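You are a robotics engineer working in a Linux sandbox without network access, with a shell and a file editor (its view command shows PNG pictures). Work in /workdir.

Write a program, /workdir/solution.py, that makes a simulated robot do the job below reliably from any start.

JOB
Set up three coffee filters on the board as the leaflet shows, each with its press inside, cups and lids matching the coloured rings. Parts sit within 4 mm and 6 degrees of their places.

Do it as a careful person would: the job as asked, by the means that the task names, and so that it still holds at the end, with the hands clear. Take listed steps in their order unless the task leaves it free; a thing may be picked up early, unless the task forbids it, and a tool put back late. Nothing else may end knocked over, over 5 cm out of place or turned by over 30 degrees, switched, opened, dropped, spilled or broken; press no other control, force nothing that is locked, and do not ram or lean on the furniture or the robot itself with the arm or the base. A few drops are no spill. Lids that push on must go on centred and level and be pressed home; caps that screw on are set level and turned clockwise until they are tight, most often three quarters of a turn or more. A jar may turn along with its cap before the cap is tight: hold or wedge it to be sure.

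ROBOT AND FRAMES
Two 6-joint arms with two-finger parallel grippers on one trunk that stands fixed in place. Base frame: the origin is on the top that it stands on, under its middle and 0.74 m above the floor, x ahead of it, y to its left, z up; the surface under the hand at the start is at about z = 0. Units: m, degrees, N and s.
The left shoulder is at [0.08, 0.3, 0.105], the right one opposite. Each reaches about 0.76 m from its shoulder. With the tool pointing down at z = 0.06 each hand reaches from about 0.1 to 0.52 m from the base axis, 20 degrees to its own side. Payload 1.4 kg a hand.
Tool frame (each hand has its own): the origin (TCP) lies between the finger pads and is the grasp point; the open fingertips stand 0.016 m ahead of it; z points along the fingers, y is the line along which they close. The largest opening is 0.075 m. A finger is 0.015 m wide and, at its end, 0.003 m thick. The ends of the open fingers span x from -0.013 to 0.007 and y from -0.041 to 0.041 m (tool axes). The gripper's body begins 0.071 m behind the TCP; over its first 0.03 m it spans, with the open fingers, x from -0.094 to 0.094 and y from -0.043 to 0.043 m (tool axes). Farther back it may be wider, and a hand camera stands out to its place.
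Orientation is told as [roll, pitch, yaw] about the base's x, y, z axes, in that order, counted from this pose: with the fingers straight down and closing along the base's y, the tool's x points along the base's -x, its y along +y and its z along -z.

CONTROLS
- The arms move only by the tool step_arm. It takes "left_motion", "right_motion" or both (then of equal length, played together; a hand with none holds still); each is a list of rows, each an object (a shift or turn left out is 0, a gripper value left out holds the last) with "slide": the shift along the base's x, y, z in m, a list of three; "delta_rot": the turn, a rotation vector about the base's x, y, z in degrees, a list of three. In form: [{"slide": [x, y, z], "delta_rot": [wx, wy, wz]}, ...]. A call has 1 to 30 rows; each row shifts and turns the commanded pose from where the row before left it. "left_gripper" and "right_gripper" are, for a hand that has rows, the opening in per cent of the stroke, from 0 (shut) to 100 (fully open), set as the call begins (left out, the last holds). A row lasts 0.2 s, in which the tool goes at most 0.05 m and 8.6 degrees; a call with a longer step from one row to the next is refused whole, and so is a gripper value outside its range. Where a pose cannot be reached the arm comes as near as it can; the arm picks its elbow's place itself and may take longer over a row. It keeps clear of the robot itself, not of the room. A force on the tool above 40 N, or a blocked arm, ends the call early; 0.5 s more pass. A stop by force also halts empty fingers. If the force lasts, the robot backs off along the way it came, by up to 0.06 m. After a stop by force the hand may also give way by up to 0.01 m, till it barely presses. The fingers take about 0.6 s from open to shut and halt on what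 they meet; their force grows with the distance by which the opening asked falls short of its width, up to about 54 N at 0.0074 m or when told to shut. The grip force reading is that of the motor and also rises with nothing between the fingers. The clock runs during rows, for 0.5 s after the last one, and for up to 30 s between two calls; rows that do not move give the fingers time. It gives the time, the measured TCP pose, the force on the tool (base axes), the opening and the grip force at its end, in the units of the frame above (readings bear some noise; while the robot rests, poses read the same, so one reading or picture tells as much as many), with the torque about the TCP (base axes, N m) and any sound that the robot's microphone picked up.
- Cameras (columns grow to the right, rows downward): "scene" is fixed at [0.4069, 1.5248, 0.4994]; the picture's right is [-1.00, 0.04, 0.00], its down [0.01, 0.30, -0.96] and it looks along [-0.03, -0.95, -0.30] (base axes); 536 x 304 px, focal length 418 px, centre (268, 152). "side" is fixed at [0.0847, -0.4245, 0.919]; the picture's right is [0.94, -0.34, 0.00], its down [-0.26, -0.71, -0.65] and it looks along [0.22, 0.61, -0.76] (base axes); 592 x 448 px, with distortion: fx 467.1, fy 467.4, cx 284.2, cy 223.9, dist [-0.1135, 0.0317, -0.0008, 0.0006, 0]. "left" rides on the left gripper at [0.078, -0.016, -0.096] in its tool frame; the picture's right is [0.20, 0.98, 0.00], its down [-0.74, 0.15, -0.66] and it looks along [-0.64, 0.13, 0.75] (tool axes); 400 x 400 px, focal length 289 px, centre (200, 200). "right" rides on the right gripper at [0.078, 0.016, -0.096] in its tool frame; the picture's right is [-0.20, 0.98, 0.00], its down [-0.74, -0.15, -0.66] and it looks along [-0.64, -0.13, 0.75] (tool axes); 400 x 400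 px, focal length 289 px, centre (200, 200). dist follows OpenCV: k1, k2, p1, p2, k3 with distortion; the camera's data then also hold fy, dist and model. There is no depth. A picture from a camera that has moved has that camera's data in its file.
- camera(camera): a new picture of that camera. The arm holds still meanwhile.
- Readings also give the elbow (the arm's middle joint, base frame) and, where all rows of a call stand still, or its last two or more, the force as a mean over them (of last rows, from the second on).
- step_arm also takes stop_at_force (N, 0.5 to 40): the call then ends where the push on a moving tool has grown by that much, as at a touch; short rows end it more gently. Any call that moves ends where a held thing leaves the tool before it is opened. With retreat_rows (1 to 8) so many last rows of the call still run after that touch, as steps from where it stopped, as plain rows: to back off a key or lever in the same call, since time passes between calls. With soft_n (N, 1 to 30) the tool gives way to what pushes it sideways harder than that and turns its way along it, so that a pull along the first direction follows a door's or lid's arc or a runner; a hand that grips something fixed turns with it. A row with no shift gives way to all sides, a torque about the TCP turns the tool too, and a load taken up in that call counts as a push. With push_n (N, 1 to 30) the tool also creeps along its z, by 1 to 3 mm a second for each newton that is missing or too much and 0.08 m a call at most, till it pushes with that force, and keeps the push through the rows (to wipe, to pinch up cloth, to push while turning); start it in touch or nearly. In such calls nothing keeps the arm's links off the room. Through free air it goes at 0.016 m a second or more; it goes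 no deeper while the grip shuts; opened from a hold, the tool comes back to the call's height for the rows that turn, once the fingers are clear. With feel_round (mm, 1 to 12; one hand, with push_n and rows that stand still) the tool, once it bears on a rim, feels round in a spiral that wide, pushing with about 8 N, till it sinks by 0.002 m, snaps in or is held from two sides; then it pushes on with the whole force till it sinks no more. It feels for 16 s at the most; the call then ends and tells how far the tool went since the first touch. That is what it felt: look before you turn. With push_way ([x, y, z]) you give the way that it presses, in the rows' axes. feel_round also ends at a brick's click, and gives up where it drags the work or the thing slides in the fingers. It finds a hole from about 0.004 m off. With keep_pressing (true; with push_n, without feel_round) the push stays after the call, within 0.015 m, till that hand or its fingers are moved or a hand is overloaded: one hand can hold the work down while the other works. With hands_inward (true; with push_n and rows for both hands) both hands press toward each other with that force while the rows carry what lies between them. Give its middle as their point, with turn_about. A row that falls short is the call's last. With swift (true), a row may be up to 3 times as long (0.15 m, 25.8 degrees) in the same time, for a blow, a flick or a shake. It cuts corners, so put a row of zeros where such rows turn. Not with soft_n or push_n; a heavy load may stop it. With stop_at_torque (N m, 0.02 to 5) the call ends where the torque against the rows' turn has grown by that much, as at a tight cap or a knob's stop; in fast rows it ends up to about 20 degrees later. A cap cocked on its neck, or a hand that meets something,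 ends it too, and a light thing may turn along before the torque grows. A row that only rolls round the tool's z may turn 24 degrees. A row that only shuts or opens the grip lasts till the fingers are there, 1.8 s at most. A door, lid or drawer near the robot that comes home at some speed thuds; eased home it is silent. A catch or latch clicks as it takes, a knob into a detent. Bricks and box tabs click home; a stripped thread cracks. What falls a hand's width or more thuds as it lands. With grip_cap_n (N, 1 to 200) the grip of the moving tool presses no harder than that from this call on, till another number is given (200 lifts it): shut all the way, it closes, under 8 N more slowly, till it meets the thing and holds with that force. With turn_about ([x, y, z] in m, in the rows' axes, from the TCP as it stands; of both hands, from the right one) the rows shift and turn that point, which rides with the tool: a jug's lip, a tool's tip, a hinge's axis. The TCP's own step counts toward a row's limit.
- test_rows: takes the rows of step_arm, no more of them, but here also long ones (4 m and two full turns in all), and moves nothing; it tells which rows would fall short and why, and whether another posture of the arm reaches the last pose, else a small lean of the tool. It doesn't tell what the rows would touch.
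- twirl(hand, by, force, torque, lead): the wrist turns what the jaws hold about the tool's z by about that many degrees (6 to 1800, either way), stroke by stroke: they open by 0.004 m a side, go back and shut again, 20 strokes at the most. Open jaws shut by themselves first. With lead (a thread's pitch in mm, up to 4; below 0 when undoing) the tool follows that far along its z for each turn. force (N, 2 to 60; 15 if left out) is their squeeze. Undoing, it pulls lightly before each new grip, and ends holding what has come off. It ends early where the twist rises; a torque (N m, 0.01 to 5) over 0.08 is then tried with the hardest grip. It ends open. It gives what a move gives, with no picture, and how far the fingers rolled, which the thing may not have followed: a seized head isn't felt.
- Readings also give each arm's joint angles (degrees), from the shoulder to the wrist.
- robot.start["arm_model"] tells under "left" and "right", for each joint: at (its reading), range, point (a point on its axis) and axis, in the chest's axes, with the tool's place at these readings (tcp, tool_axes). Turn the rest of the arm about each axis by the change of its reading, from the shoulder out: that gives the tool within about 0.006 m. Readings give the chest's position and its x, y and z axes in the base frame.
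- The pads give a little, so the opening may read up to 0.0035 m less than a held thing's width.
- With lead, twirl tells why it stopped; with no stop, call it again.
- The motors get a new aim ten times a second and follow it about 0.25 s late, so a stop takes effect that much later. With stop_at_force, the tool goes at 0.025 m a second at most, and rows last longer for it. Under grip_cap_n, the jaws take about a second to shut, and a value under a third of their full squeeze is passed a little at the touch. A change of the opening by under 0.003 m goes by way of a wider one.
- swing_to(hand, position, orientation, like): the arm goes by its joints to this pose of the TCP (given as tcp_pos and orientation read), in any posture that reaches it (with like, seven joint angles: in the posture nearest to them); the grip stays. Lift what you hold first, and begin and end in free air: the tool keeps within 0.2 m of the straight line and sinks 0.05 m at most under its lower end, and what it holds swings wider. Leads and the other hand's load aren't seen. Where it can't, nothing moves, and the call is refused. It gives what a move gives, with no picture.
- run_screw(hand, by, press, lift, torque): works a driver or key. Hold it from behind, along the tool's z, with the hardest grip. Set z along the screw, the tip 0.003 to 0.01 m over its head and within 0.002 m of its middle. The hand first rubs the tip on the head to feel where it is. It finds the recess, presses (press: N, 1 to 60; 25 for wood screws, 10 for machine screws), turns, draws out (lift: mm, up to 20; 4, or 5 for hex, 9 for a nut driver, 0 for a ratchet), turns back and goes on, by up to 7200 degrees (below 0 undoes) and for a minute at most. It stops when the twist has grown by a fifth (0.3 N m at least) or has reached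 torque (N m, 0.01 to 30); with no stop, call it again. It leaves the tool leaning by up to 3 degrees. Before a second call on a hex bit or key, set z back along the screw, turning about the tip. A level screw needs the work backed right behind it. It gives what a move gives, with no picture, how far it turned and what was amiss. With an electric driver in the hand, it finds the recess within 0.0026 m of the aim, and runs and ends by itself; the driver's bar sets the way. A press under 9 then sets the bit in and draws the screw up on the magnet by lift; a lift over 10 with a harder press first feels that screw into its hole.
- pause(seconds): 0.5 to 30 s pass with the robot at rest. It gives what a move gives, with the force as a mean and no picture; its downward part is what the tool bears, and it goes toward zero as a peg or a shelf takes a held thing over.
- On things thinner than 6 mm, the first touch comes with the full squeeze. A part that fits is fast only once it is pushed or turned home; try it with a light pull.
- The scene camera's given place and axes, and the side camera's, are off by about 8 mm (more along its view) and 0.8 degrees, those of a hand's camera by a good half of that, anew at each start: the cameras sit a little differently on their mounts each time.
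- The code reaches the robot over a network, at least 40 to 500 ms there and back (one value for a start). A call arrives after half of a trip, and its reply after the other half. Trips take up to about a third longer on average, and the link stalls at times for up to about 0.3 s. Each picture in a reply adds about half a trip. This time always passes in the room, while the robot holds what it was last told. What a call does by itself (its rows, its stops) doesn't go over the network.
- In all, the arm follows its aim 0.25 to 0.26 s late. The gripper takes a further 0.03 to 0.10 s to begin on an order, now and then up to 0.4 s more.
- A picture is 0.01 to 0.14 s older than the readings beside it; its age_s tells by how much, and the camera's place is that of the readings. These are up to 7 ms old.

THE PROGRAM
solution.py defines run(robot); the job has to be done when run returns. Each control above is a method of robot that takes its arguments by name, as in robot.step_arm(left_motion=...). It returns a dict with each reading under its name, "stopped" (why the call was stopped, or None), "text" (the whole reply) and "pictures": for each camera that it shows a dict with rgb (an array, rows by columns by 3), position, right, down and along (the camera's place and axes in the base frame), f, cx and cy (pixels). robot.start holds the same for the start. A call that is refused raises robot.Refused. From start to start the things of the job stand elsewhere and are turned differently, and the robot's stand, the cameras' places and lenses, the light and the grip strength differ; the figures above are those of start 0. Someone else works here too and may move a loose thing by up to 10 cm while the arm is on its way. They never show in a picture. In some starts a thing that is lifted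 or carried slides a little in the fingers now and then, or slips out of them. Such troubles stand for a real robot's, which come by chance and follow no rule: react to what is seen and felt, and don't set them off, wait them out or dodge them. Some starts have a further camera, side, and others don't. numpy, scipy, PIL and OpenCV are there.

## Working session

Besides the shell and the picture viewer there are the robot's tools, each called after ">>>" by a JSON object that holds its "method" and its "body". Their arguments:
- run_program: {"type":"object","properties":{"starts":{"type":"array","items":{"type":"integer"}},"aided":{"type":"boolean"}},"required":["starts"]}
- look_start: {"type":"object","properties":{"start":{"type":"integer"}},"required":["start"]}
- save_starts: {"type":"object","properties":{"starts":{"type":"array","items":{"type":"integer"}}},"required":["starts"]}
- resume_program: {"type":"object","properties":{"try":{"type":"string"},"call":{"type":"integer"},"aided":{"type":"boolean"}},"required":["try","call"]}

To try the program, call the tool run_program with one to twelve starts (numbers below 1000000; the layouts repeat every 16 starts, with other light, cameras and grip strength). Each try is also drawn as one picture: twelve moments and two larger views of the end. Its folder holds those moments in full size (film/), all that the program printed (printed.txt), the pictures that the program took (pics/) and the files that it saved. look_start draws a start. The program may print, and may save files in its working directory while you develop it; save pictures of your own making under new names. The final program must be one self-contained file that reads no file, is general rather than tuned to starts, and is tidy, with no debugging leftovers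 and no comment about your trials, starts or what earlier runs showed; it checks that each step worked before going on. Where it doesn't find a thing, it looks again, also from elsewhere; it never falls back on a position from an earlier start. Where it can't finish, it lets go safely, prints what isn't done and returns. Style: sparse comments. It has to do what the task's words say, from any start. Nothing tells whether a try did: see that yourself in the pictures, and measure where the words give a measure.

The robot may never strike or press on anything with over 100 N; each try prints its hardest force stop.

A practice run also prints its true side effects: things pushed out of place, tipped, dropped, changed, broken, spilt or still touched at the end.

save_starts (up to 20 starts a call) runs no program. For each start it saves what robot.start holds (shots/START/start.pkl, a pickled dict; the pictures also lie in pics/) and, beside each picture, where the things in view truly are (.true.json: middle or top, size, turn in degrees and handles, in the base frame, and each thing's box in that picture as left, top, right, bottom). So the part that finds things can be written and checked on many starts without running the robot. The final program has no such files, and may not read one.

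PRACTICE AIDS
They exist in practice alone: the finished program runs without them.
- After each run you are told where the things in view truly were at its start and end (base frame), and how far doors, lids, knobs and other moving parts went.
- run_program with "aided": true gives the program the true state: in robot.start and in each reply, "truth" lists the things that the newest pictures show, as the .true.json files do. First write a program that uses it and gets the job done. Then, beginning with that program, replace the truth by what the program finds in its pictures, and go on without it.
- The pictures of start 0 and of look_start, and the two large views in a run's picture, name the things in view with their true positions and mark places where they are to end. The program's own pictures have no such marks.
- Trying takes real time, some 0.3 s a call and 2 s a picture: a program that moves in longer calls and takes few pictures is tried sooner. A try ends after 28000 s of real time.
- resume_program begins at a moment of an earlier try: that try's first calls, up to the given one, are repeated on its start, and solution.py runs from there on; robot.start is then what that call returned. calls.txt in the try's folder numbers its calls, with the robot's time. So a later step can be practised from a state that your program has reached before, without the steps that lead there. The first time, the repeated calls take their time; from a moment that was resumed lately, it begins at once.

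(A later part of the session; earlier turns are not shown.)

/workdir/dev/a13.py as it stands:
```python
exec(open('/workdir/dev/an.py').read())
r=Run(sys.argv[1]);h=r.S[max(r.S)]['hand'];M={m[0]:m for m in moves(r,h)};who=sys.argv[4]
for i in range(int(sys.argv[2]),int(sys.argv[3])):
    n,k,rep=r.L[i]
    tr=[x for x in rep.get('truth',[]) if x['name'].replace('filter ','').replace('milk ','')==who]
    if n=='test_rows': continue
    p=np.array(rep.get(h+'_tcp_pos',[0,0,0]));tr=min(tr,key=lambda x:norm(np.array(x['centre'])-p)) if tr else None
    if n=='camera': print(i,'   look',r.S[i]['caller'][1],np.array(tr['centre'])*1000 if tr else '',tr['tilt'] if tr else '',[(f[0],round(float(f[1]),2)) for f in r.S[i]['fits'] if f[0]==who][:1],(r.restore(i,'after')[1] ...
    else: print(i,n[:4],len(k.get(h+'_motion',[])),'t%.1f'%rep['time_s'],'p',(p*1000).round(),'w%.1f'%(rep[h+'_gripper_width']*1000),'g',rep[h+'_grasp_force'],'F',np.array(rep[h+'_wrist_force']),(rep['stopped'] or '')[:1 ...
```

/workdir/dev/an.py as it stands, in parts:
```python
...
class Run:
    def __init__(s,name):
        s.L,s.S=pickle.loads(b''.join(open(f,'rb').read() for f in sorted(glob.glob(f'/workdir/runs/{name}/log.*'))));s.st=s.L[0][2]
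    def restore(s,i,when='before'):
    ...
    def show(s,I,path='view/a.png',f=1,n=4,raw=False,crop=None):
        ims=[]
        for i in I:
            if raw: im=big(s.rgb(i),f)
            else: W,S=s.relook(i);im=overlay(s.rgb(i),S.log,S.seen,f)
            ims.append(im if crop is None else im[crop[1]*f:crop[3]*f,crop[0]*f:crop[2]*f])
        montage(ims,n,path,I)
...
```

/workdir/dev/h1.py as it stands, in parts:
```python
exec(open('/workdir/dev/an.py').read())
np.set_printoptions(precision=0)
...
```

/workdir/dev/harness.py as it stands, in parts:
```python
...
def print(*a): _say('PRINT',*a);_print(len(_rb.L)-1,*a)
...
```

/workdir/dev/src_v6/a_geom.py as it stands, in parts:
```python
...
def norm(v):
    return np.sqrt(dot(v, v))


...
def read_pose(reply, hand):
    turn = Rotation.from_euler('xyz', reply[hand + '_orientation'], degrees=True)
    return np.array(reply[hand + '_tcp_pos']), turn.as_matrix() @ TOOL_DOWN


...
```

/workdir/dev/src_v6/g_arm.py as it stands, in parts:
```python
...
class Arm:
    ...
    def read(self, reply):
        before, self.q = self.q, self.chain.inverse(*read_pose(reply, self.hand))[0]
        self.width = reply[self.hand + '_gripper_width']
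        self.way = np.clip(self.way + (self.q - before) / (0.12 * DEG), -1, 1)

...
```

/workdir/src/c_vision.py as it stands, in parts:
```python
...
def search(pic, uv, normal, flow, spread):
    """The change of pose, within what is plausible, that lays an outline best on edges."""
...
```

>>> {"method": "run_program", "body": {"starts": [0,1,2,3,4,5,6,7,9,10], "aided": true}}

```text
start 0: the program ran to its end; ended at 727 s after 368 calls; force stops 0; side effects: none; picture: runs/022_start0/film.png
truly, at the start (base frame, m): milk glass middle [0.412, 0.58, 0.038], turned -125.0 degrees; red filter cup middle [0.223, 0.058, 0.029], turned -134.0 degrees; filter press middle [0.299, 0.34, 0.014], turned -118.0 degrees; red filter lid middle [0.219, 0.21, 0.014], turned -133.0 degrees; milk glass middle [0.262, -0.047, 0.038], turned -143.0 degrees; gold filter cup middle [0.638, 0.337, 0.029], turned -161.0 degrees; filter press middle [0.264, 0.269, 0.014], turned -139.0 degrees; gold filter lid middle [0.163, 0.125, 0.014], turned -125.0 degrees; milk glass middle [0.531, 0.382, 0.038], turned -145.0 degrees; green filter cup middle [0.127, -0.067, 0.029], turned -144.0 degrees; filter press middle [0.342, 0.411, 0.014], turned -119.0 degrees; green filter lid middle [0.465, 0.471, 0.014], turned -138.0 degrees; coffee board middle [0.385, 0.209, 0.016], turned -135.0 degrees; condensed milk tin middle [0.364, -0.421, 0.043], turned -117.0 degrees; roast coffee tin middle [0.293, -0.491, 0.043], turned -113.0 degrees; leaflet middle [0.676, 0.03, 0.133], turned -139.0 degrees
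truly, at the end (base frame, m): milk glass middle [0.568, 0.117, 0.03], turned 179.0 degrees; red filter cup middle [0.223, 0.058, 0.029], turned -134.0 degrees; filter press middle [0.299, 0.34, 0.014], turned -118.0 degrees; red filter lid middle [0.219, 0.21, 0.014], turned -133.0 degrees; milk glass middle [0.567, 0.167, 0.027], turned -179.0 degrees; gold filter cup middle [0.638, 0.337, 0.029], turned -161.0 degrees; filter press middle [0.264, 0.269, 0.014], turned -139.0 degrees; gold filter lid middle [0.163, 0.125, 0.014], turned -125.0 degrees; milk glass middle [0.459, 0.284, 0.057], turned -157.0 degrees; green filter cup middle [0.127, -0.067, 0.029], turned -144.0 degrees; filter press middle [0.342, 0.411, 0.014], turned -119.0 degrees; green filter lid middle [0.465, 0.471, 0.014], turned -138.0 degrees; roast coffee tin middle [0.293, -0.491, 0.043], turned -113.0 degrees; condensed milk tin middle [0.364, -0.421, 0.043], turned -117.0 degrees; peppercorn tin middle [0.032, -0.753, 0.043], turned -157.0 degrees
64 the glass slipped out
93 the glass is held up
105 the glass is held up
117 the glass is held up
118 the glass does not go into its place
176 the glass is held up
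188 the glass is held up
192 the gold ring is not where it was
236 the glass does not go into its place
236 no posture to set the glass down
236 no posture to set the glass down
236 no posture to set the glass down
236 no posture to set the glass down
236 no posture to set the glass down
236 no posture to set the glass down
239 the glass is not where it was
239 no posture to set the glass down
239 no posture to set the glass down
239 no posture to set the glass down
239 no posture to set the glass down
239 no posture to set the glass down
239 no posture to set the glass down
242 the glass slipped out
251 the glass is not where it was
266 the glass is not where it was
296 the glass is held up
308 the glass is held up
320 the glass is held up
321 the glass does not go into its place
321 no posture to set the glass down
321 no posture to set the glass down
321 no posture to set the glass down
321 no posture to set the glass down
321 no posture to set the glass down
321 no posture to set the glass down
325 the glass is not where it was
325 no posture to set the glass down
325 no posture to set the glass down
325 no posture to set the glass down
325 no posture to set the glass down
325 no posture to set the glass down
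325 no posture to set the glass down
328 the glass slipped out
366 the glass is not where it was
366 gave up on the glass of the gold ring
368 Not done: glass on the gold ring, glass on the green ring, cup on the red ring, cup on the gold ring, cup on the green ring, press on the red ring, press on the gold ring, press on the green ring, lid on the red ring, lid on the gold ring, lid on the green ring

start 1: the program ran to its end; ended at 630 s after 352 calls; force stops 0; side effects: none; picture: runs/022_start1/film.png
truly, at the start (base frame, m): milk glass middle [0.394, 0.479, 0.038], turned -167.0 degrees; red filter cup middle [0.054, 0.132, 0.029], turned -148.0 degrees; filter press middle [0.319, 0.268, 0.014], turned -140.0 degrees; red filter lid middle [0.206, 0.144, 0.014], turned -161.0 degrees; milk glass middle [0.278, -0.069, 0.038], turned -146.0 degrees; gold filter cup middle [0.637, 0.399, 0.029], turned -157.0 degrees; filter press middle [0.268, 0.205, 0.014], turned -150.0 degrees; gold filter lid middle [0.18, 0.004, 0.014], turned -135.0 degrees; milk glass middle [0.58, 0.281, 0.038], turned -164.0 degrees; green filter cup middle [0.177, -0.133, 0.029], turned -146.0 degrees; filter press middle [0.376, 0.324, 0.014], turned -132.0 degrees; green filter lid middle [0.499, 0.394, 0.014], turned -138.0 degrees; condensed milk tin middle [0.364, -0.491, 0.043], turned -117.0 degrees; roast coffee tin middle [0.293, -0.562, 0.043], turned -113.0 degrees; leaflet middle [0.658, -0.048, 0.133], turned -123.0 degrees; coffee board middle [0.385, 0.138, 0.016], turned -135.0 degrees
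truly, at the end (base frame, m): milk glass middle [0.311, 0.065, 0.057], turned 125.0 degrees; red filter cup middle [0.054, 0.132, 0.029], turned -148.0 degrees; filter press middle [0.319, 0.268, 0.014], turned -140.0 degrees; red filter lid middle [0.206, 0.144, 0.014], turned -161.0 degrees; milk glass middle [0.356, 0.155, 0.059], turned -112.0 degrees; gold filter cup middle [0.637, 0.399, 0.029], turned -157.0 degrees; filter press middle [0.268, 0.205, 0.014], turned -150.0 degrees; gold filter lid middle [0.18, 0.004, 0.014], turned -135.0 degrees; milk glass middle [0.459, 0.212, 0.057], turned -175.0 degrees; green filter cup middle [0.177, -0.133, 0.029], turned -146.0 degrees; filter press middle [0.376, 0.324, 0.014], turned -132.0 degrees; green filter lid middle [0.499, 0.394, 0.014], turned -138.0 degrees; roast coffee tin middle [0.293, -0.562, 0.043], turned -113.0 degrees; condensed milk tin middle [0.364, -0.491, 0.043], turned -117.0 degrees; coffee board middle [0.385, 0.138, 0.016], turned -135.0 degrees
68 the glass is held up
123 the glass slipped out
159 the glass is not where it was
183 the glass is not where it was
189 the glass is not where it was
204 the glass is not where it was
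232 the glass is not where it was
244 the glass is not where it was
262 the glass is not where it was
277 the glass is not where it was
304 the glass is not where it was
335 the glass is not where it was
341 the glass is not where it was
350 the glass is not where it was
350 gave up on the glass of the gold ring
352 Not done: glass on the gold ring, cup on the red ring, cup on the gold ring, cup on the green ring, press on the red ring, press on the gold ring, press on the green ring, lid on the red ring, lid on the gold ring, lid on the green ring

start 2: the program ran to its end; ended at 497 s after 190 calls; force stops 0; side effects: none; picture: runs/022_start2/film.png
truly, at the start (base frame, m): milk glass middle [0.345, 0.504, 0.038], turned -164.0 degrees; red filter cup middle [0.073, 0.067, 0.029], turned -137.0 degrees; filter press middle [0.305, 0.351, 0.014], turned -143.0 degrees; red filter lid middle [0.181, 0.229, 0.014], turned -121.0 degrees; milk glass middle [0.256, 0.006, 0.038], turned -138.0 degrees; gold filter cup middle [0.542, 0.495, 0.029], turned -117.0 degrees; filter press middle [0.288, 0.27, 0.014], turned -137.0 degrees; gold filter lid middle [0.106, 0.175, 0.014], turned -140.0 degrees; milk glass middle [0.556, 0.359, 0.038], turned -142.0 degrees; green filter cup middle [0.143, -0.065, 0.029], turned -139.0 degrees; filter press middle [0.382, 0.378, 0.014], turned -121.0 degrees; green filter lid middle [0.441, 0.435, 0.014], turned -142.0 degrees; coffee board middle [0.385, 0.209, 0.016], turned -135.0 degrees; condensed milk tin middle [0.364, -0.421, 0.043], turned -117.0 degrees; roast coffee tin middle [0.293, -0.491, 0.043], turned -113.0 degrees; leaflet middle [0.566, -0.049, 0.133], turned -136.0 degrees
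truly, at the end (base frame, m): milk glass middle [0.311, 0.134, 0.057], turned 129.0 degrees; red filter cup middle [0.35, 0.0, 0.034], turned 24.0 degrees; filter press middle [0.305, 0.351, 0.014], turned -143.0 degrees; red filter lid middle [0.181, 0.229, 0.014], turned -121.0 degrees; milk glass middle [0.386, 0.209, 0.057], turned -97.0 degrees; gold filter cup middle [0.542, 0.495, 0.029], turned -117.0 degrees; filter press middle [0.288, 0.27, 0.014], turned -137.0 degrees; gold filter lid middle [0.106, 0.175, 0.014], turned -140.0 degrees; milk glass middle [0.46, 0.284, 0.057], turned -151.0 degrees; green filter cup middle [0.143, -0.065, 0.029], turned -139.0 degrees; filter press middle [0.382, 0.378, 0.014], turned -121.0 degrees; green filter lid middle [0.441, 0.435, 0.014], turned -142.0 degrees; roast coffee tin middle [0.293, -0.491, 0.043], turned -113.0 degrees; condensed milk tin middle [0.364, -0.421, 0.043], turned -117.0 degrees; coffee board middle [0.385, 0.209, 0.016], turned -135.0 degrees; leaflet middle [0.566, -0.049, 0.133], turned -136.0 degrees
118 the red cup slipped out
190 not to be found: red cup
190 gave up on the cup of the red ring
190 Not done: cup on the red ring, cup on the gold ring, cup on the green ring, press on the red ring, press on the gold ring, press on the green ring, lid on the red ring, lid on the gold ring, lid on the green ring

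start 3: the program ran to its end; ended at 669 s after 368 calls; force stops 0; side effects: none; picture: runs/022_start3/film.png
truly, at the start (base frame, m): milk glass middle [0.481, 0.548, 0.038], turned -163.0 degrees; red filter cup middle [0.046, 0.097, 0.029], turned -129.0 degrees; filter press middle [0.329, 0.314, 0.014], turned -143.0 degrees; red filter lid middle [0.184, 0.234, 0.014], turned -158.0 degrees; milk glass middle [0.298, -0.024, 0.038], turned -132.0 degrees; gold filter cup middle [0.604, 0.509, 0.029], turned -119.0 degrees; filter press middle [0.286, 0.249, 0.014], turned -139.0 degrees; gold filter lid middle [0.142, 0.136, 0.014], turned -141.0 degrees; milk glass middle [0.556, 0.354, 0.038], turned -123.0 degrees; green filter cup middle [0.146, -0.052, 0.029], turned -141.0 degrees; filter press middle [0.29, 0.397, 0.014], turned -114.0 degrees; green filter lid middle [0.451, 0.45, 0.014], turned -142.0 degrees; coffee board middle [0.385, 0.209, 0.016], turned -135.0 degrees; condensed milk tin middle [0.364, -0.421, 0.043], turned -117.0 degrees; roast coffee tin middle [0.293, -0.491, 0.043], turned -113.0 degrees; leaflet middle [0.633, -0.011, 0.133], turned -137.0 degrees
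truly, at the end (base frame, m): milk glass middle [0.282, 0.149, 0.059], turned 130.0 degrees; red filter cup middle [0.046, 0.097, 0.029], turned -129.0 degrees; filter press middle [0.329, 0.314, 0.014], turned -143.0 degrees; red filter lid middle [0.184, 0.234, 0.014], turned -158.0 degrees; milk glass middle [0.385, 0.21, 0.057], turned -104.0 degrees; gold filter cup middle [0.604, 0.509, 0.029], turned -119.0 degrees; filter press middle [0.286, 0.249, 0.014], turned -139.0 degrees; gold filter lid middle [0.142, 0.136, 0.014], turned -141.0 degrees; milk glass middle [0.46, 0.282, 0.057], turned -133.0 degrees; green filter cup middle [0.146, -0.052, 0.029], turned -141.0 degrees; filter press middle [0.29, 0.397, 0.014], turned -114.0 degrees; green filter lid middle [0.451, 0.45, 0.014], turned -142.0 degrees; roast coffee tin middle [0.293, -0.491, 0.043], turned -113.0 degrees; condensed milk tin middle [0.364, -0.421, 0.043], turned -117.0 degrees; peppercorn tin middle [0.032, -0.753, 0.043], turned -157.0 degrees
102 the glass is held up
114 the glass is held up
183 the glass is not where it was
195 the glass is not where it was
207 the glass is not where it was
219 the glass is not where it was
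240 the glass is not where it was
252 the glass is not where it was
273 the glass is not where it was
294 the glass is not where it was
306 the glass is not where it was
333 the glass is not where it was
348 the glass is not where it was
366 the glass is not where it was
366 gave up on the glass of the green ring
368 Not done: glass on the green ring, cup on the red ring, cup on the gold ring, cup on the green ring, press on the red ring, press on the gold ring, press on the green ring, lid on the red ring, lid on the gold ring, lid on the green ring

start 4: the program ran to its end; ended at 391 s after 164 calls; force stops 0; side effects: none; picture: runs/022_start4/film.png
truly, at the start (base frame, m): milk glass middle [0.478, 0.529, 0.038], turned -141.0 degrees; red filter cup middle [0.052, 0.148, 0.029], turned -116.0 degrees; filter press middle [0.319, 0.335, 0.014], turned -138.0 degrees; red filter lid middle [0.206, 0.22, 0.014], turned -114.0 degrees; milk glass middle [0.226, 0.018, 0.038], turned -129.0 degrees; gold filter cup middle [0.713, 0.384, 0.029], turned -169.0 degrees; filter press middle [0.295, 0.261, 0.014], turned -130.0 degrees; gold filter lid middle [0.113, 0.111, 0.014], turned -125.0 degrees; milk glass middle [0.572, 0.232, 0.038], turned -115.0 degrees; green filter cup middle [0.295, -0.057, 0.029], turned -131.0 degrees; filter press middle [0.395, 0.372, 0.014], turned -125.0 degrees; green filter lid middle [0.345, 0.447, 0.014], turned -121.0 degrees; coffee board middle [0.385, 0.209, 0.016], turned -135.0 degrees; condensed milk tin middle [0.364, -0.421, 0.043], turned -117.0 degrees; leaflet middle [0.663, -0.006, 0.133], turned -137.0 degrees
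truly, at the end (base frame, m): milk glass middle [0.371, 0.373, 0.027], turned -124.0 degrees; red filter cup middle [0.052, 0.148, 0.029], turned -116.0 degrees; filter press middle [0.318, 0.333, 0.014], turned -138.0 degrees; red filter lid middle [0.206, 0.22, 0.014], turned -114.0 degrees; milk glass middle [0.385, 0.209, 0.057], turned -86.0 degrees; gold filter cup middle [0.713, 0.384, 0.029], turned -169.0 degrees; filter press middle [0.295, 0.261, 0.014], turned -130.0 degrees; gold filter lid middle [0.113, 0.111, 0.014], turned -125.0 degrees; milk glass middle [0.461, 0.283, 0.057], turned -75.0 degrees; green filter cup middle [0.295, -0.057, 0.029], turned -131.0 degrees; filter press middle [0.376, 0.411, 0.014], turned -134.0 degrees; green filter lid middle [0.345, 0.447, 0.014], turned -121.0 degrees; roast coffee tin middle [0.293, -0.491, 0.043], turned -113.0 degrees; condensed milk tin middle [0.364, -0.421, 0.043], turned -117.0 degrees; coffee board middle [0.385, 0.209, 0.016], turned -135.0 degrees
88 the glass slipped out
164 not to be found: glass
164 gave up on the glass of the green ring
164 Not done: glass on the green ring, cup on the red ring, cup on the gold ring, cup on the green ring, press on the red ring, press on the gold ring, press on the green ring, lid on the red ring, lid on the gold ring, lid on the green ring

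start 5: the program ran to its end; ended at 628 s after 341 calls; force stops 0; side effects: none; picture: runs/022_start5/film.png
truly, at the start (base frame, m): milk glass middle [0.088, -0.127, 0.038], turned -41.0 degrees; red filter cup middle [0.555, -0.509, 0.029], turned -13.0 degrees; filter press middle [0.286, -0.265, 0.014], turned -38.0 degrees; red filter lid middle [0.36, -0.375, 0.014], turned -27.0 degrees; milk glass middle [0.603, -0.322, 0.038], turned -66.0 degrees; gold filter cup middle [0.135, 0.044, 0.029], turned -37.0 degrees; filter press middle [0.386, -0.287, 0.014], turned -41.0 degrees; gold filter lid middle [0.474, -0.416, 0.014], turned -50.0 degrees; milk glass middle [0.292, -0.004, 0.038], turned -29.0 degrees; green filter cup middle [0.699, -0.427, 0.029], turned -34.0 degrees; filter press middle [0.224, -0.219, 0.014], turned -24.0 degrees; green filter lid middle [0.198, -0.048, 0.014], turned -48.0 degrees; leaflet middle [0.571, 0.152, 0.133], turned -58.0 degrees; coffee board middle [0.428, -0.18, 0.016], turned -45.0 degrees
truly, at the end (base frame, m): milk glass middle [0.502, -0.255, 0.057], turned -96.0 degrees; red filter cup middle [0.353, -0.105, 0.117], turned 17.0 degrees; filter press middle [0.286, -0.265, 0.014], turned -38.0 degrees; red filter lid middle [0.36, -0.375, 0.014], turned -27.0 degrees; milk glass middle [0.428, -0.179, 0.057], turned -31.0 degrees; gold filter cup middle [0.427, -0.18, 0.117], turned -96.0 degrees; filter press middle [0.386, -0.287, 0.014], turned -41.0 degrees; gold filter lid middle [0.474, -0.416, 0.014], turned -50.0 degrees; milk glass middle [0.353, -0.105, 0.057], turned -52.0 degrees; green filter cup middle [0.503, -0.255, 0.117], turned -4.0 degrees; filter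 press middle [0.356, -0.108, 0.122], turned 57.0 degrees; green filter lid middle [0.198, -0.048, 0.014], turned -48.0 degrees; coffee board middle [0.428, -0.18, 0.016], turned -45.0 degrees; lamp oil bottle middle [0.074, 0.781, 0.103], turned -23.0 degrees
142 the red cup slipped out
269 the press slipped out
341 not to be found: press
341 gave up on the press of the red ring
341 Not done: press on the red ring, press on the gold ring, press on the green ring, lid on the red ring, lid on the gold ring, lid on the green ring

start 6: the program ran to its end; ended at 631 s after 339 calls; force stops 0; side effects: none; picture: runs/022_start6/film.png
truly, at the start (base frame, m): milk glass middle [0.112, -0.048, 0.038], turned -47.0 degrees; red filter cup middle [0.611, -0.51, 0.029], turned -38.0 degrees; filter press middle [0.322, -0.225, 0.014], turned -48.0 degrees; red filter lid middle [0.431, -0.361, 0.014], turned -39.0 degrees; milk glass middle [0.63, -0.3, 0.038], turned -41.0 degrees; gold filter cup middle [0.144, 0.061, 0.029], turned -26.0 degrees; filter press middle [0.362, -0.284, 0.014], turned -59.0 degrees; gold filter lid middle [0.316, -0.425, 0.014], turned -71.0 degrees; milk glass middle [0.238, -0.024, 0.038], turned -43.0 degrees; green filter cup middle [0.702, -0.442, 0.029], turned -20.0 degrees; filter press middle [0.256, -0.268, 0.014], turned -52.0 degrees; green filter lid middle [0.168, -0.207, 0.014], turned -14.0 degrees; coffee board middle [0.428, -0.18, 0.016], turned -45.0 degrees; leaflet middle [0.59, 0.04, 0.133], turned -27.0 degrees
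truly, at the end (base frame, m): milk glass middle [0.502, -0.254, 0.057], turned 179.0 degrees; red filter cup middle [0.354, -0.106, 0.117], turned 18.0 degrees; filter press middle [0.322, -0.225, 0.014], turned -48.0 degrees; red filter lid middle [0.431, -0.361, 0.014], turned -39.0 degrees; milk glass middle [0.428, -0.18, 0.057], turned -3.0 degrees; gold filter cup middle [0.428, -0.179, 0.117], turned -85.0 degrees; filter press middle [0.362, -0.284, 0.014], turned -59.0 degrees; gold filter lid middle [0.316, -0.425, 0.014], turned -71.0 degrees; milk glass middle [0.354, -0.105, 0.057], turned -67.0 degrees; green filter cup middle [0.531, -0.405, 0.029], turned 17.0 degrees; filter press middle [0.256, -0.268, 0.014], turned -52.0 degrees; green filter lid middle [0.168, -0.207, 0.014], turned -14.0 degrees; coffee board middle [0.428, -0.18, 0.016], turned -45.0 degrees; lamp oil bottle middle [0.074, 0.781, 0.103], turned -23.0 degrees
204 the green cup slipped out
247 the green cup is not where it was
262 the green cup is not where it was
274 the green cup is not where it was
280 the green cup is not where it was
286 the green cup is not where it was
298 the green cup is not where it was
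307 the green cup is not where it was
322 the green cup is not where it was
328 the green cup is not where it was
337 the green cup is not where it was
337 gave up on the cup of the green ring
339 Not done: cup on the green ring, press on the red ring, press on the gold ring, press on the green ring, lid on the red ring, lid on the gold ring, lid on the green ring

start 7: the program ran to its end; ended at 762 s after 335 calls; force stops 0; side effects: none; picture: runs/022_start7/film.png
truly, at the start (base frame, m): milk glass middle [0.489, 0.541, 0.038], turned -111.0 degrees; red filter cup middle [0.097, 0.062, 0.029], turned -127.0 degrees; filter press middle [0.295, 0.34, 0.014], turned -132.0 degrees; red filter lid middle [0.182, 0.234, 0.014], turned -132.0 degrees; milk glass middle [0.212, 0.045, 0.038], turned -124.0 degrees; gold filter cup middle [0.671, 0.448, 0.029], turned -100.0 degrees; filter press middle [0.243, 0.284, 0.014], turned -121.0 degrees; gold filter lid middle [0.137, 0.15, 0.014], turned -137.0 degrees; milk glass middle [0.576, 0.358, 0.038], turned -111.0 degrees; green filter cup middle [0.184, -0.097, 0.029], turned -166.0 degrees; filter press middle [0.337, 0.423, 0.014], turned -159.0 degrees; green filter lid middle [0.406, 0.495, 0.014], turned -146.0 degrees; condensed milk tin middle [0.364, -0.421, 0.043], turned -117.0 degrees; roast coffee tin middle [0.293, -0.491, 0.043], turned -113.0 degrees; leaflet middle [0.641, 0.005, 0.133], turned -137.0 degrees
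truly, at the end (base frame, m): milk glass middle [0.312, 0.135, 0.057], turned -174.0 degrees; red filter cup middle [0.461, 0.282, 0.117], turned -29.0 degrees; filter press middle [0.235, 0.401, 0.014], turned -135.0 degrees; red filter lid middle [0.182, 0.234, 0.014], turned -132.0 degrees; milk glass middle [0.386, 0.209, 0.057], turned -75.0 degrees; gold filter cup middle [0.385, 0.209, 0.117], turned -130.0 degrees; filter press middle [0.243, 0.284, 0.014], turned -121.0 degrees; gold filter lid middle [0.137, 0.15, 0.014], turned -137.0 degrees; milk glass middle [0.46, 0.283, 0.057], turned -120.0 degrees; green filter cup middle [0.311, 0.135, 0.117], turned -135.0 degrees; filter press middle [0.187, 0.493, 0.014], turned -154.0 degrees; green filter lid middle [0.406, 0.495, 0.014], turned -146.0 degrees; roast coffee tin middle [0.293, -0.491, 0.043], turned -113.0 degrees; condensed milk tin middle [0.364, -0.421, 0.043], turned -117.0 degrees; peppercorn tin middle [0.032, -0.753, 0.043], turned -157.0 degrees; coffee board middle [0.385, 0.209, 0.016], turned -135.0 degrees
64 the glass slipped out
70 the glass is not where it was
165 the red cup slipped out
244 the press is not where it was
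263 the press slipped out
335 not to be found: press
335 gave up on the press of the red ring
335 Not done: press on the red ring, press on the gold ring, press on the green ring, lid on the red ring, lid on the gold ring, lid on the green ring

start 9: the program ran to its end; ended at 736 s after 420 calls; force stops 0; side effects: none; picture: runs/022_start9/film.png
truly, at the start (base frame, m): milk glass middle [0.104, -0.165, 0.038], turned -58.0 degrees; red filter cup middle [0.52, -0.53, 0.029], turned -34.0 degrees; filter press middle [0.318, -0.252, 0.014], turned -48.0 degrees; red filter lid middle [0.297, -0.351, 0.014], turned -22.0 degrees; milk glass middle [0.618, -0.324, 0.038], turned -55.0 degrees; gold filter cup middle [0.156, 0.051, 0.029], turned -42.0 degrees; filter press middle [0.38, -0.299, 0.014], turned -51.0 degrees; gold filter lid middle [0.422, -0.469, 0.014], turned -72.0 degrees; milk glass middle [0.281, 0.009, 0.038], turned -30.0 degrees; green filter cup middle [0.698, -0.424, 0.029], turned -62.0 degrees; filter press middle [0.259, -0.196, 0.014], turned -58.0 degrees; green filter lid middle [0.183, -0.094, 0.014], turned -79.0 degrees; leaflet middle [0.572, 0.14, 0.133], turned -30.0 degrees
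truly, at the end (base frame, m): milk glass middle [0.498, -0.251, 0.057], turned -87.0 degrees; red filter cup middle [0.352, -0.102, 0.117], turned 25.0 degrees; filter press middle [0.499, -0.25, 0.124], turned -51.0 degrees; red filter lid middle [0.297, -0.351, 0.014], turned -22.0 degrees; milk glass middle [0.426, -0.176, 0.057], turned -14.0 degrees; gold filter cup middle [0.426, -0.175, 0.117], turned -102.0 degrees; filter press middle [0.428, -0.176, 0.124], turned -33.0 degrees; gold filter lid middle [0.422, -0.469, 0.014], turned -72.0 degrees; milk glass middle [0.351, -0.102, 0.057], turned -124.0 degrees; green filter cup middle [0.498, -0.251, 0.117], turned -47.0 degrees; filter press middle [0.351, -0.101, 0.124], turned -53.0 degrees; green filter lid middle [0.183, -0.094, 0.014], turned -79.0 degrees; coffee board middle [0.425, -0.176, 0.016], turned -45.0 degrees; lamp oil bottle middle [0.074, 0.781, 0.103], turned -23.0 degrees
50 the glass is held up
61 the glass is held up
72 the glass is held up
83 the glass is held up
94 the glass is held up
95 the glass does not go into its place
98 the glass slipped out
241 the gold cup slipped out
310 the green cup slipped out
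414 the press slipped out
420 the press is out of reach
420 the press is out of reach
420 the press is out of reach
420 the press is out of reach
420 the press is out of reach
420 the press is out of reach
420 the press is out of reach
420 the press is out of reach
420 the press is out of reach
420 the press is out of reach
420 the press is out of reach
420 gave up on the press of the green ring
420 Not done: press on the green ring, lid on the red ring, lid on the gold ring, lid on the green ring

start 10: the program ran to its end; ended at 631 s after 319 calls; force stops 0; side effects: none; picture: runs/022_start10/film.png
truly, at the start (base frame, m): milk glass middle [0.054, -0.095, 0.038], turned -41.0 degrees; red filter cup middle [0.435, -0.625, 0.029], turned -73.0 degrees; filter press middle [0.214, -0.347, 0.014], turned -34.0 degrees; red filter lid middle [0.273, -0.437, 0.014], turned -37.0 degrees; milk glass middle [0.572, -0.36, 0.038], turned -7.0 degrees; gold filter cup middle [0.13, 0.057, 0.029], turned -52.0 degrees; filter press middle [0.255, -0.291, 0.014], turned -46.0 degrees; gold filter lid middle [0.483, -0.457, 0.014], turned -58.0 degrees; milk glass middle [0.219, -0.062, 0.038], turned -24.0 degrees; green filter cup middle [0.563, -0.575, 0.029], turned -52.0 degrees; filter press middle [0.17, -0.25, 0.014], turned -39.0 degrees; green filter lid middle [0.151, -0.145, 0.014], turned -30.0 degrees; leaflet middle [0.572, 0.031, 0.133], turned -44.0 degrees; coffee board middle [0.357, -0.251, 0.016], turned -45.0 degrees
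truly, at the end (base frame, m): milk glass middle [0.432, -0.325, 0.057], turned -162.0 degrees; red filter cup middle [0.282, -0.176, 0.117], turned 9.0 degrees; filter press middle [0.214, -0.347, 0.014], turned -34.0 degrees; red filter lid middle [0.273, -0.437, 0.014], turned -37.0 degrees; milk glass middle [0.358, -0.252, 0.057], turned -30.0 degrees; gold filter cup middle [0.403, -0.138, 0.029], turned 96.0 degrees; filter press middle [0.255, -0.291, 0.014], turned -46.0 degrees; gold filter lid middle [0.483, -0.457, 0.014], turned -58.0 degrees; milk glass middle [0.283, -0.177, 0.057], turned -52.0 degrees; green filter cup middle [0.563, -0.575, 0.029], turned -52.0 degrees; filter press middle [0.17, -0.25, 0.014], turned -39.0 degrees; green filter lid middle [0.151, -0.145, 0.014], turned -30.0 degrees; coffee board middle [0.357, -0.251, 0.016], turned -45.0 degrees; lamp oil bottle middle [0.004, 0.711, 0.103], turned -23.0 degrees; leaflet middle [0.572, 0.031, 0.133], turned -44.0 degrees
138 the red cup slipped out
179 the gold cup slipped out
218 the gold cup is not where it was
224 the gold cup is not where it was
230 the gold cup is not where it was
237 the gold cup is not where it was
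244 the gold cup is not where it was
250 the gold cup is not where it was
257 the gold cup is not where it was
263 the gold cup is not where it was
279 the gold cup is not where it was
289 the gold cup is not where it was
317 the gold cup is not where it was
317 gave up on the cup of the gold ring
319 Not done: cup on the gold ring, cup on the green ring, press on the red ring, press on the gold ring, press on the green ring, lid on the red ring, lid on the gold ring, lid on the green ring
```

```bash
cd /workdir && cat > dev/j1.py <<'E'
exec(open('/workdir/dev/an.py').read())
import os,re
np.set_printoptions(precision=0)
for name in sorted(os.listdir('runs')):
    if not name.startswith(tuple(sys.argv[1:])) or not glob.glob(f'runs/{name}/log.*'): continue
    r=Run(name);N=open(f'runs/{name}/notes.txt').read().split('\n');print('==',name,N[-2])
    inj=[(int(l.split()[0]),l) for l in N if 'inject' in l]
    for k,(i,l) in enumerate(inj):
        who=re.search(r'inject (.*?) \[',l)[1];end=inj[k+1][0] if k+1<len(inj) else 9999
        T={}
        for j in range(i,min(i+40,end,len(r.L))):
            for t in r.L[j][2].get('truth',[]):
                if t['name'].replace('filter ','').replace('milk ','')==who and not any(norm(np.array(t['centre'])-x['centre'])<0.004 for m in range(max(0,i-200),i) for x in r.L[m][2].get('truth',[]) if x['name']==t['name'] and x['tilt']<1): T.setdefault((tuple((np.array(t['centre'])*200).round()),round(t['tilt']/5)),(j,t))
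        print(l,'->',[(j,(np.array(t['centre'])*1000).round().tolist(),round(t['tilt'])) for j,t in T.values()][:2])
        H=[x.split(' ',2) for x in N if ' hunt ' in x and i<int(x.split()[0])<end]
        print('    hunts',len(H),[h[0]+h[2].replace('hunt '+who,'') for h in H if re.search(r' 1 0 ',h[2])][:4])
E
python dev/j1.py 022
```

```text
== 022_start0 368 t727 END wall 1172 cpu 146
64 t117 PRINT inject glass [-10.1, 14.1, 67.8] -> [(64, [361.0, 211.0, 60.0], 55), (75, [401.0, 571.0, 61.0], 1)]
    hunts 14 ['67 1 0 green ring [314.6, 130.5, 10.9] 9', '248 1 0 gold ring [396.8, 210.7, 66.9] 8', '263 1 0 gold ring [391.2, 211.1, 68.2] 2', '359 1 0 None [314.3, 131.7, 16.1] 14']
== 022_start1 352 t630 END wall 982 cpu 156
59 t108 PRINT inject glass [24.7, -21.6, 65.4] -> [(61, [385.0, 136.0, 66.0], 40), (63, [388.0, 137.0, 64.0], 43)]
    hunts 0 []
123 t221 PRINT inject glass [102.5, -2.2, 75.4] -> [(123, [313.0, 59.0, 62.0], 20), (123, [356.0, 155.0, 59.0], 83)]
    hunts 14 ['126 1 0 green ring [304.0, 70.1, 25.4] 20', '229 1 0 gold ring [375.8, 140.6, 36.8] 19', '259 1 0 gold ring [370.1, 142.4, 39.8] 18', '274 1 0 gold ring [380.3, 141.3, 42.7] 27']
== 022_start10 319 t631 END wall 936 cpu 157
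138 t254 PRINT inject red cup [101.7, 3.8, 139.8] -> [(152, [430.0, -325.0, 135.0], 1), (155, [283.0, -178.0, 145.0], 0)]
    hunts 1 ['141 1 0 None [412.9, -329.1, 84.7] 1']
179 t328 PRINT inject gold cup [-37.4, 21.0, 195.2] -> [(179, [403.0, -138.0, 29.0], 180)]
    hunts 15 ['195 1 0 None [399.6, -129.5, 3.9] 13', '202 1 0 None [387.3, -134.9, 31.0] 23', '211 1 0 None [393.5, -137.3, 23.2] 11', '269 1 0 None [390.4, -132.3, 23.2] 11']
== 022_start2 190 t496 END wall 819 cpu 181
118 t258 PRINT inject red cup [-71.3, 11.3, 127.5] -> [(118, [350.0, 0.0, 34.0], 102)]
    hunts 24 []
== 022_start3 368 t669 END wall 1010 cpu 132
== 022_start4 164 t390 END wall 605 cpu 146
88 t165 PRINT inject glass [-122.4, -50.4, 131.5] -> [(88, [371.0, 373.0, 27.0], 87)]
    hunts 21 ['107hunt press 1 0 None [383.0, 412.5, 9.0] 2', '113 1 0 None [482.9, 281.3, 31.4] 14', '161 1 0 None [366.6, 373.0, -0.6] 86']
== 022_start5 341 t628 END wall 1020 cpu 210
142 t240 PRINT inject red cup [155.3, -28.7, 128.9] -> [(142, [573.0, -318.0, 38.0], 28), (154, [574.0, -321.0, 38.0], 26)]
    hunts 1 ['145 1 0 None [566.8, -309.1, 12.0] 29']
269 t428 PRINT inject press [-105.3, 0.4, 167.4] -> [(269, [356.0, -108.0, 122.0], 125)]
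    hunts 24 []
== 022_start6 339 t631 END wall 957 cpu 171
204 t345 PRINT inject green cup [131.8, -21.8, 138.7] -> [(204, [531.0, -405.0, 29.0], 180)]
    hunts 22 ['238 1 0 None [523.6, -409.3, 32.2] 4', '313 1 0 None [524.0, -405.2, 31.0] 10']
== 022_start7 335 t761 END wall 1110 cpu 214
64 t138 PRINT inject glass [130.1, 10.4, 96.7] -> [(84, [286.0, 112.0, 86.0], 1), (87, [383.0, 211.0, 87.0], 0)]
    hunts 1 ['73 1 0 None [294.8, 107.4, 27.7] 1']
165 t350 PRINT inject red cup [-18.4, 14.8, 150.9] -> [(179, [409.0, 214.0, 143.0], 0), (182, [460.0, 285.0, 143.0], 0)]
    hunts 1 ['168 1 0 None [413.4, 214.8, 89.7] 1']
263 t541 PRINT inject press [-105.6, -30.4, 184.5] -> []
    hunts 23 []
== 022_start9 420 t736 END wall 1044 cpu 100
42 t97 PRINT inject glass [-105.6, -0.2, 53.2] -> []
    hunts 1 ['101 1 0 red ring [360.8, -98.7, 35.2] 49']
241 t437 PRINT inject gold cup [-121.3, -7.8, 180.4] -> [(255, [334.0, -109.0, 196.0], 0), (258, [425.0, -177.0, 142.0], 0)]
    hunts 1 ['244 1 0 None [338.4, -103.4, 145.8] 0']
310 t551 PRINT inject green cup [181.8, -67.5, 108.0] -> [(325, [510.0, -400.0, 57.0], 1), (327, [510.0, -400.0, 58.0], 1)]
    hunts 0 []
414 t724 PRINT inject press [104.5, -0.3, 168.7] -> []
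    hunts 1 ['417 1 0 None [487.4, -249.1, 156.7] 147']
```

```bash
cd /workdir && sed -n '1,200p' runs/022_start3/notes.txt | awk '$1>=70 && $1<=190' | cut -c1-120 | head -50; python dev/a13.py 022_start3 80 135 glass | cut -c1-200
```

```text
72 t136 hover glass [-0.1, -0.1, 0.5] True
73 t136 hover glass [-0.1, -0.1, 0.6] True
74 t139 sunk glass [0.3, 0.1, 8.6]
75 t141 deep glass [0.2, 1.0, 1.6]
77 t143 down glass [-0.4, 1.1, 0.7] True 0.6
80 t148 left glass [0.2, 0.9, -0.3] True 0.1
87 t163 grasp glass [-0.1, 0.1, 1.6]
102 t200 hover glass [-16.1, 10.4, -17.3] False
102 t200 PRINT the glass is held up
114 t228 hover glass [-21.6, 14.6, -19.3] False
114 t228 PRINT the glass is held up
125 t244 hover glass [1.6, -1.3, 1.4] False
130 t250 hover glass [0.1, 0.0, 0.3] False
131 t250 hover glass [0.1, 0.1, 0.4] False
133 t255 sunk glass [4.3, -2.9, 9.7]
134 t255 down glass [4.4, -3.2, 10.0] False 0.8
142 t266 hover glass [-0.3, -0.1, 0.7] False
143 t266 hover glass [-0.2, -0.2, 0.8] False
145 t271 sunk glass [0.1, -0.9, 9.1]
146 t273 deep glass [3.3, -3.1, 6.1]
149 t276 down glass [5.9, -5.1, 1.0] False 0.6
157 t288 hover glass [-0.4, 0.4, -0.3] False
158 t288 hover glass [-0.6, 0.4, -0.5] False
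159 t291 sunk glass [0.8, -0.3, 8.9]
160 t293 deep glass [-1.4, 0.4, 0.7]
162 t294 down glass [-2.0, 0.7, -0.8] False 0.4
165 t300 left glass [-2.0, 0.7, 0.0] False 0.0
174 t313 inspect unseen glass
183 t327 PRINT the glass is not where it was
80    look leave [385. 210.  57.] 0 [('glass', 0.87)] 
82 step 17 t155.9 p [465. 534. 109.] w75.1 g 0.0 F [-3.1 -2.7 -1.3]  []
83    look approach [385. 210.  57.] 0 [('glass', 0.76)] 
84 step 11 t159.4 p [484. 549.  57.] w75.1 g 0.1 F [-0.1  1.   0.3]  []
85    look pick [385. 210.  57.] 0 [('glass', 0.79)] 
86 step 2 t161.1 p [480. 546.  51.] w75.1 g 0.1 F [4.2 2.8 1. ]  []
87 step 7 t163.2 p [482. 547.  55.] w75.1 g 0.1 F [ 0.2  0.1 -1.4]  []
88 step 6 t166.2 p [482. 547.  56.] w56.0 g 22.5 F [2.6 1.6 0.3]  []
89    look pick [385. 210.  57.] 0 [('glass', 0.74)] [19.9  0.3 53.2]
90 step 9 t169.3 p [470. 538.  79.] w56.0 g 22.2 F [ 1.4  0.4 -2.3]  []
91    look pick [385. 210.  57.] 0 [('glass', 0.73)] [19.8  0.3 53.2]
93 step 30 t180.0 p [312. 137. 153.] w57.5 g 24.2 F [ 1.  -1.6  0.6]  []
94 step 4 t181.5 p [311. 138. 113.] w57.5 g 24.3 F [ 0.6 -1.1 -0.6]  []
95    look place [317. 130.  73.] 13 [('glass', 0.3)] [19.8  0.3 53.2]
96 step 8 t185.3 p [312. 138. 106.] w57.5 g 24.5 F [-2.2  1.5  6.9]  []
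97    look line_up [318. 130.  68.] 13 [('glass', 0.35)] [19.8  0.3 53.2]
98 step 9 t189.1 p [316. 135. 106.] w57.4 g 24.7 F [-2.5  1.8 11.1]  []
99 step 9 t191.7 p [324. 128. 106.] w57.8 g 25.5 F [-2.4  2.2 10.1]  []
100 step 10 t194.4 p [322. 130. 105.] w57.6 g 24.6 F [0.5 0.  8.7]  []
101 step 10 t197.2 p [320. 132. 105.] w57.6 g 24.8 F [-0.8 -0.7  9.3]  []
102 step 10 t200.0 p [317. 135. 104.] w57.6 g 24.2 F [-0.8  0.   8.9]  []
103 step 3 t201.3 p [322. 131. 104.] w57.6 g 24.6 F [-1.9 -0.1  7.6]  []
105 step 11 t205.5 p [315. 136. 104.] w57.4 g 24.3 F [-1.6  1.4  0.7]  []
106    look place [308. 136.  67.] 10 [('glass', 0.3)] [19.8  0.3 53.2]
107 step 7 t208.9 p [323. 130.  99.] w57.2 g 23.2 F [ 2.2 -2.1  6.8]  []
108    look line_up [312. 133.  65.] 18 [('glass', 0.23)] [19.8  0.3 53.2]
109 step 8 t212.3 p [323. 130.  98.] w57.2 g 23.6 F [ 0.5 -0.8  6.9]  []
110 step 11 t215.2 p [323. 131.  98.] w57.2 g 23.2 F [ 3.3 -2.   6.4]  []
111 step 10 t218.0 p [322. 131.  98.] w57.2 g 23.0 F [ 4.1 -1.5  4. ]  []
112 step 12 t221.3 p [319. 134.  98.] w57.2 g 22.6 F [ 2.2 -1.9  5. ]  []
113 step 12 t224.4 p [316. 136.  98.] w57.2 g 23.5 F [ 2.6 -2.3  5.9]  []
114 step 12 t227.6 p [312. 138.  99.] w57.2 g 23.6 F [ 2.3 -1.7  6.5]  []
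115 step 4 t229.1 p [319. 134.  97.] w57.2 g 22.8 F [ 0.4 -0.5  3.5]  []
117 step 15 t233.7 p [305. 143.  97.] w57.2 g 23.5 F [0.7 1.  2.1]  []
118    look place [283. 156.  74.] 47 [('glass', 0.3)] [19.8  0.3 53.2]
119 step 7 t236.9 p [312. 138.  89.] w57.2 g 23.2 F [ 2.4 -0.3  2.1]  []
120    look line_up [288. 152.  72.] 56 [('glass', 0.32)] [19.8  0.3 53.2]
121 step 2 t239.2 p [311. 138.  90.] w57.2 g 23.4 F [ 2.8 -1.1  1.4]  []
122 step 2 t240.3 p [308. 138.  90.] w57.2 g 22.9 F [ 2.8 -1.1  1.4]  []
123 step 2 t241.5 p [308. 138.  90.] w57.2 g 23.0 F [ 0.2  1.2 -1.5]  []
124 step 2 t242.7 p [308. 138.  89.] w57.2 g 23.6 F [-0.2  0.2 -0.9]  []
125 step 2 t243.9 p [308. 138.  89.] w57.2 g 22.6 F [-1.5  1.9 -1.4]  []
126    look line_up [283. 153.  72.] 56 [('glass', 0.28)] [19.8  0.3 53.2]
127 step 2 t246.1 p [309. 138.  89.] w57.2 g 23.5 F [-1.3  1.3 -1.9]  []
128 step 2 t247.2 p [309. 137.  89.] w57.2 g 23.6 F [-1.2  2.  -2. ]  []
129 step 2 t248.4 p [310. 137.  90.] w57.2 g 23.1 F [-1.3  1.  -2.9]  []
130 step 2 t249.6 p [311. 137.  91.] w57.2 g 23.3 F [-1.4  0.3 -2.3]  []
131    look line_up [285. 151.  73.] 56 [('glass', 0.34)] [19.8  0.3 53.2]
132 step 8 t253.0 p [312. 136.  86.] w57.2 g 22.8 F [-1.   0.6  1.4]  []
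133 step 7 t255.2 p [314. 135.  84.] w57.2 g 23.3 F [0.2 0.  2.1]  []
134    look lower [287. 149.  70.] 62 [('glass', 0.36)] [19.8  0.3 53.2]
```

```bash
cd /workdir && python - <<'E'
exec(open('/workdir/dev/an.py').read())
r=Run('022_start3');r.show([91,95,97,106,118,134],n=3,raw=True,f=1)
for i in (91,93,94,95):
    print(i,[(t['centre'],t['tilt']) for t in r.L[i][2].get('truth',[]) if 'glass' in t['name']])
print(r.L[93][2]['text'][:600])
E
```

```text
91 [([0.468, 0.541, 0.061], 1), ([0.385, 0.21, 0.057], 0), ([0.46, 0.282, 0.057], 0)]
93 [([0.318, 0.129, 0.113], 13), ([0.385, 0.21, 0.057], 0), ([0.46, 0.282, 0.057], 0)]
94 [([0.317, 0.13, 0.073], 13), ([0.385, 0.21, 0.057], 0), ([0.46, 0.282, 0.057], 0)]
95 [([0.317, 0.13, 0.073], 13), ([0.385, 0.21, 0.057], 0), ([0.46, 0.282, 0.057], 0)]
time_s: 180.0
left_tcp_pos: [0.3123, 0.1368, 0.153]
left_orientation: [-1.2, -22.9, -32.1]
left_wrist_force: [1.0, -1.6, 0.6]
left_wrist_torque: [0.07, 0.04, 0.01]
left_gripper_width: 0.0575
left_grasp_force: 24.2
left_joint angles: [32.3, -5.2, 0.0, 103.6, 58.6, 88.9, 0.1]
left_elbow: [0.0581, 0.3042, 0.3686]
right_tcp_pos: [0.2085, -0.4289, 0.2341]
right_orientation: [-0.4, -21.7, -40.2]
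right_wrist_force: [1.0, 0.4, 0.0]
right_wrist_torque: [-0.01, 0.05, 0.03]
right_gripper_width: 0.075
right_grasp_force: 0.0
right_joint angles: [-40.7, -20.5, 0.0, 95.5, 83.3, 90.2, -0.4]
right_elbow: [0.00
```

View /workdir/view/a.png

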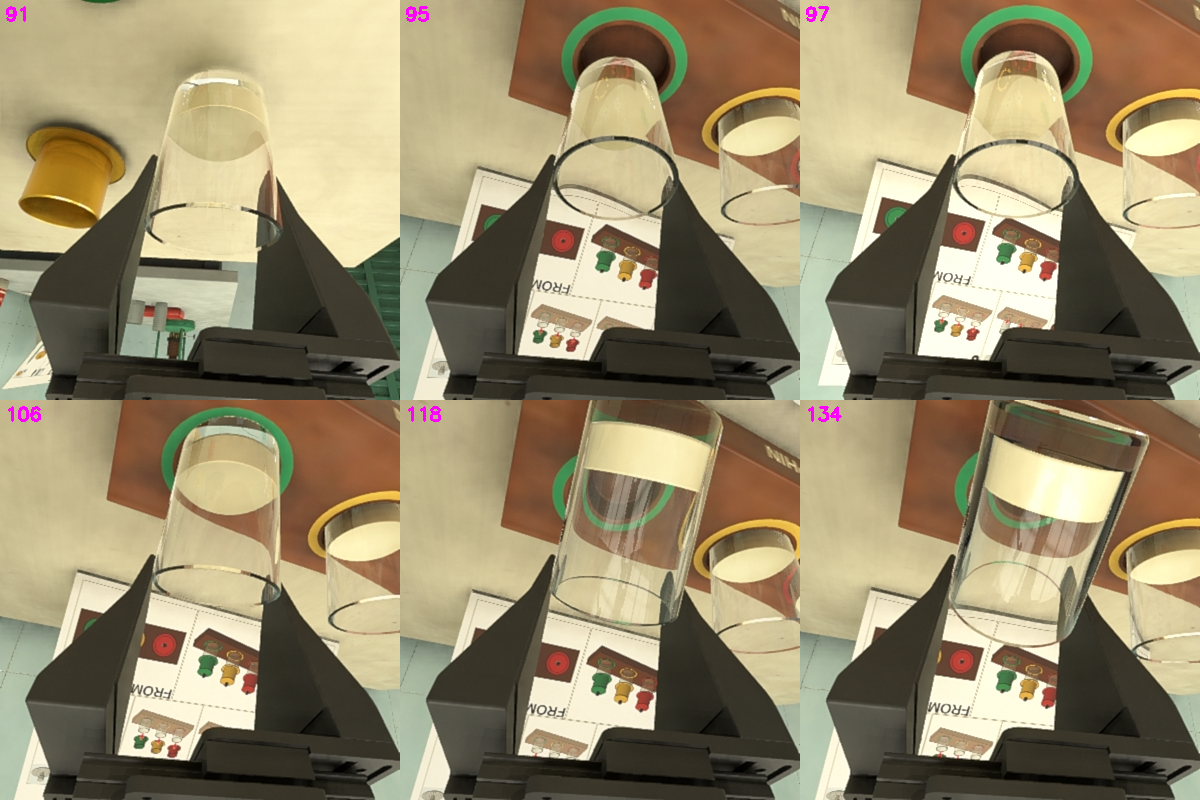

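```bash
cd /workdir && ls runs | tr '\n' ' ' | cut -c1-1500; cat > dev/g6.py <<'E'
exec(open('/workdir/dev/an.py').read())
import os
# true in-hand changes: truth centre in the read tool frame, before and after each carrying call
for name in sorted(os.listdir('runs')):
    if not name.startswith(tuple(sys.argv[1:])) or not glob.glob(f'runs/{name}/log.*'): continue
    r=Run(name);o=[];h=r.S[max(r.S)]['hand'];prev=None;held=None
    for i,(n,k,rep) in enumerate(r.L):
        if i in r.S:
            held=r.S[i]['after']['held']
            if held is None: prev=None
        if held is None or n not in('step_arm','camera'): continue
        kind=['glass','cup','press','lid'][held//3-1];p,R=read_pose(rep,h);w=rep[h+'_gripper_width']
        if h+'_gripper' in k: held=prev=None;continue
        T=[t for t in rep.get('truth',[]) if t['name'].endswith(kind) and norm(np.array(t['centre'])-p)<0.09]
        if 'left the tool' in (rep['stopped'] or ''): o.append('%d:%s OUT'%(i,kind));held=None;continue
        if not T: continue
        t=min(T,key=lambda t:norm(np.array(t['centre'])-p));c=(np.array(t['centre'])-p)@R*1000
        if prev is not None and (abs(c[2]-prev[0][2])>6.5 or abs(t['tilt']-prev[1])>7): o.append('%d:%s dx%.0f dz%.0f tilt%d>%d w%.1f>%.1f r%d'%(i,kind,c[0]-prev[0][0],c[2]-prev[0][2],prev[1],t['tilt'],prev[2]*1000,w*1000,len(k.get(h+'_motion',[]))))
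        prev=c,t['tilt'],w
    if o: print(name,o[:5])
E
python dev/g6.py 01 021 022_start3 2>&1 | cut -c1-260
```

```text
007_start0 007_start1 008_start2 008_start3 008_start4 008_start5 008_start6 008_start7 009_start4 009_start6 011_start4 012_start0 013_start0 014_start18 014_start20 014_start22 014_start24 014_start25 014_start26 014_start28 014_start31 015_start18 015_start20 015_start22 015_start26 015_start28 015_start31 016_start31 017_start32 017_start33 017_start35 017_start36 017_start37 017_start38 017_start39 017_start42 017_start43 017_start44 017_start45 017_start46 018_start45 018_start47 018_start48 018_start49 018_start50 018_start51 018_start52 018_start53 018_start54 018_start55 018_start56 018_start57 019_start47 020_start2 020_start5 021_start20 021_start28 021_start31 021_start44 021_start46 021_start47 021_start50 021_start56 022_start0 022_start1 022_start10 022_start2 022_start3 022_start4 022_start5 022_start6 022_start7 022_start9 
Traceback (most recent call last):
  File "/workdir/dev/g6.py", line 12, in <module>
    kind=['glass','cup','press','lid'][held//3-1];p,R=read_pose(rep,h);w=rep[h+'_gripper_width']
                                                      ~~~~~~~~~^^^^^^^
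  File "/workdir/src/a_geom.py", line 86, in read_pose
    turn = Rotation.from_euler('xyz', reply[hand + '_orientation'], degrees=True)
                                      ~~~~~^^^^^^^^^^^^^^^^^^^^^^^
KeyError: 'left_orientation'
```

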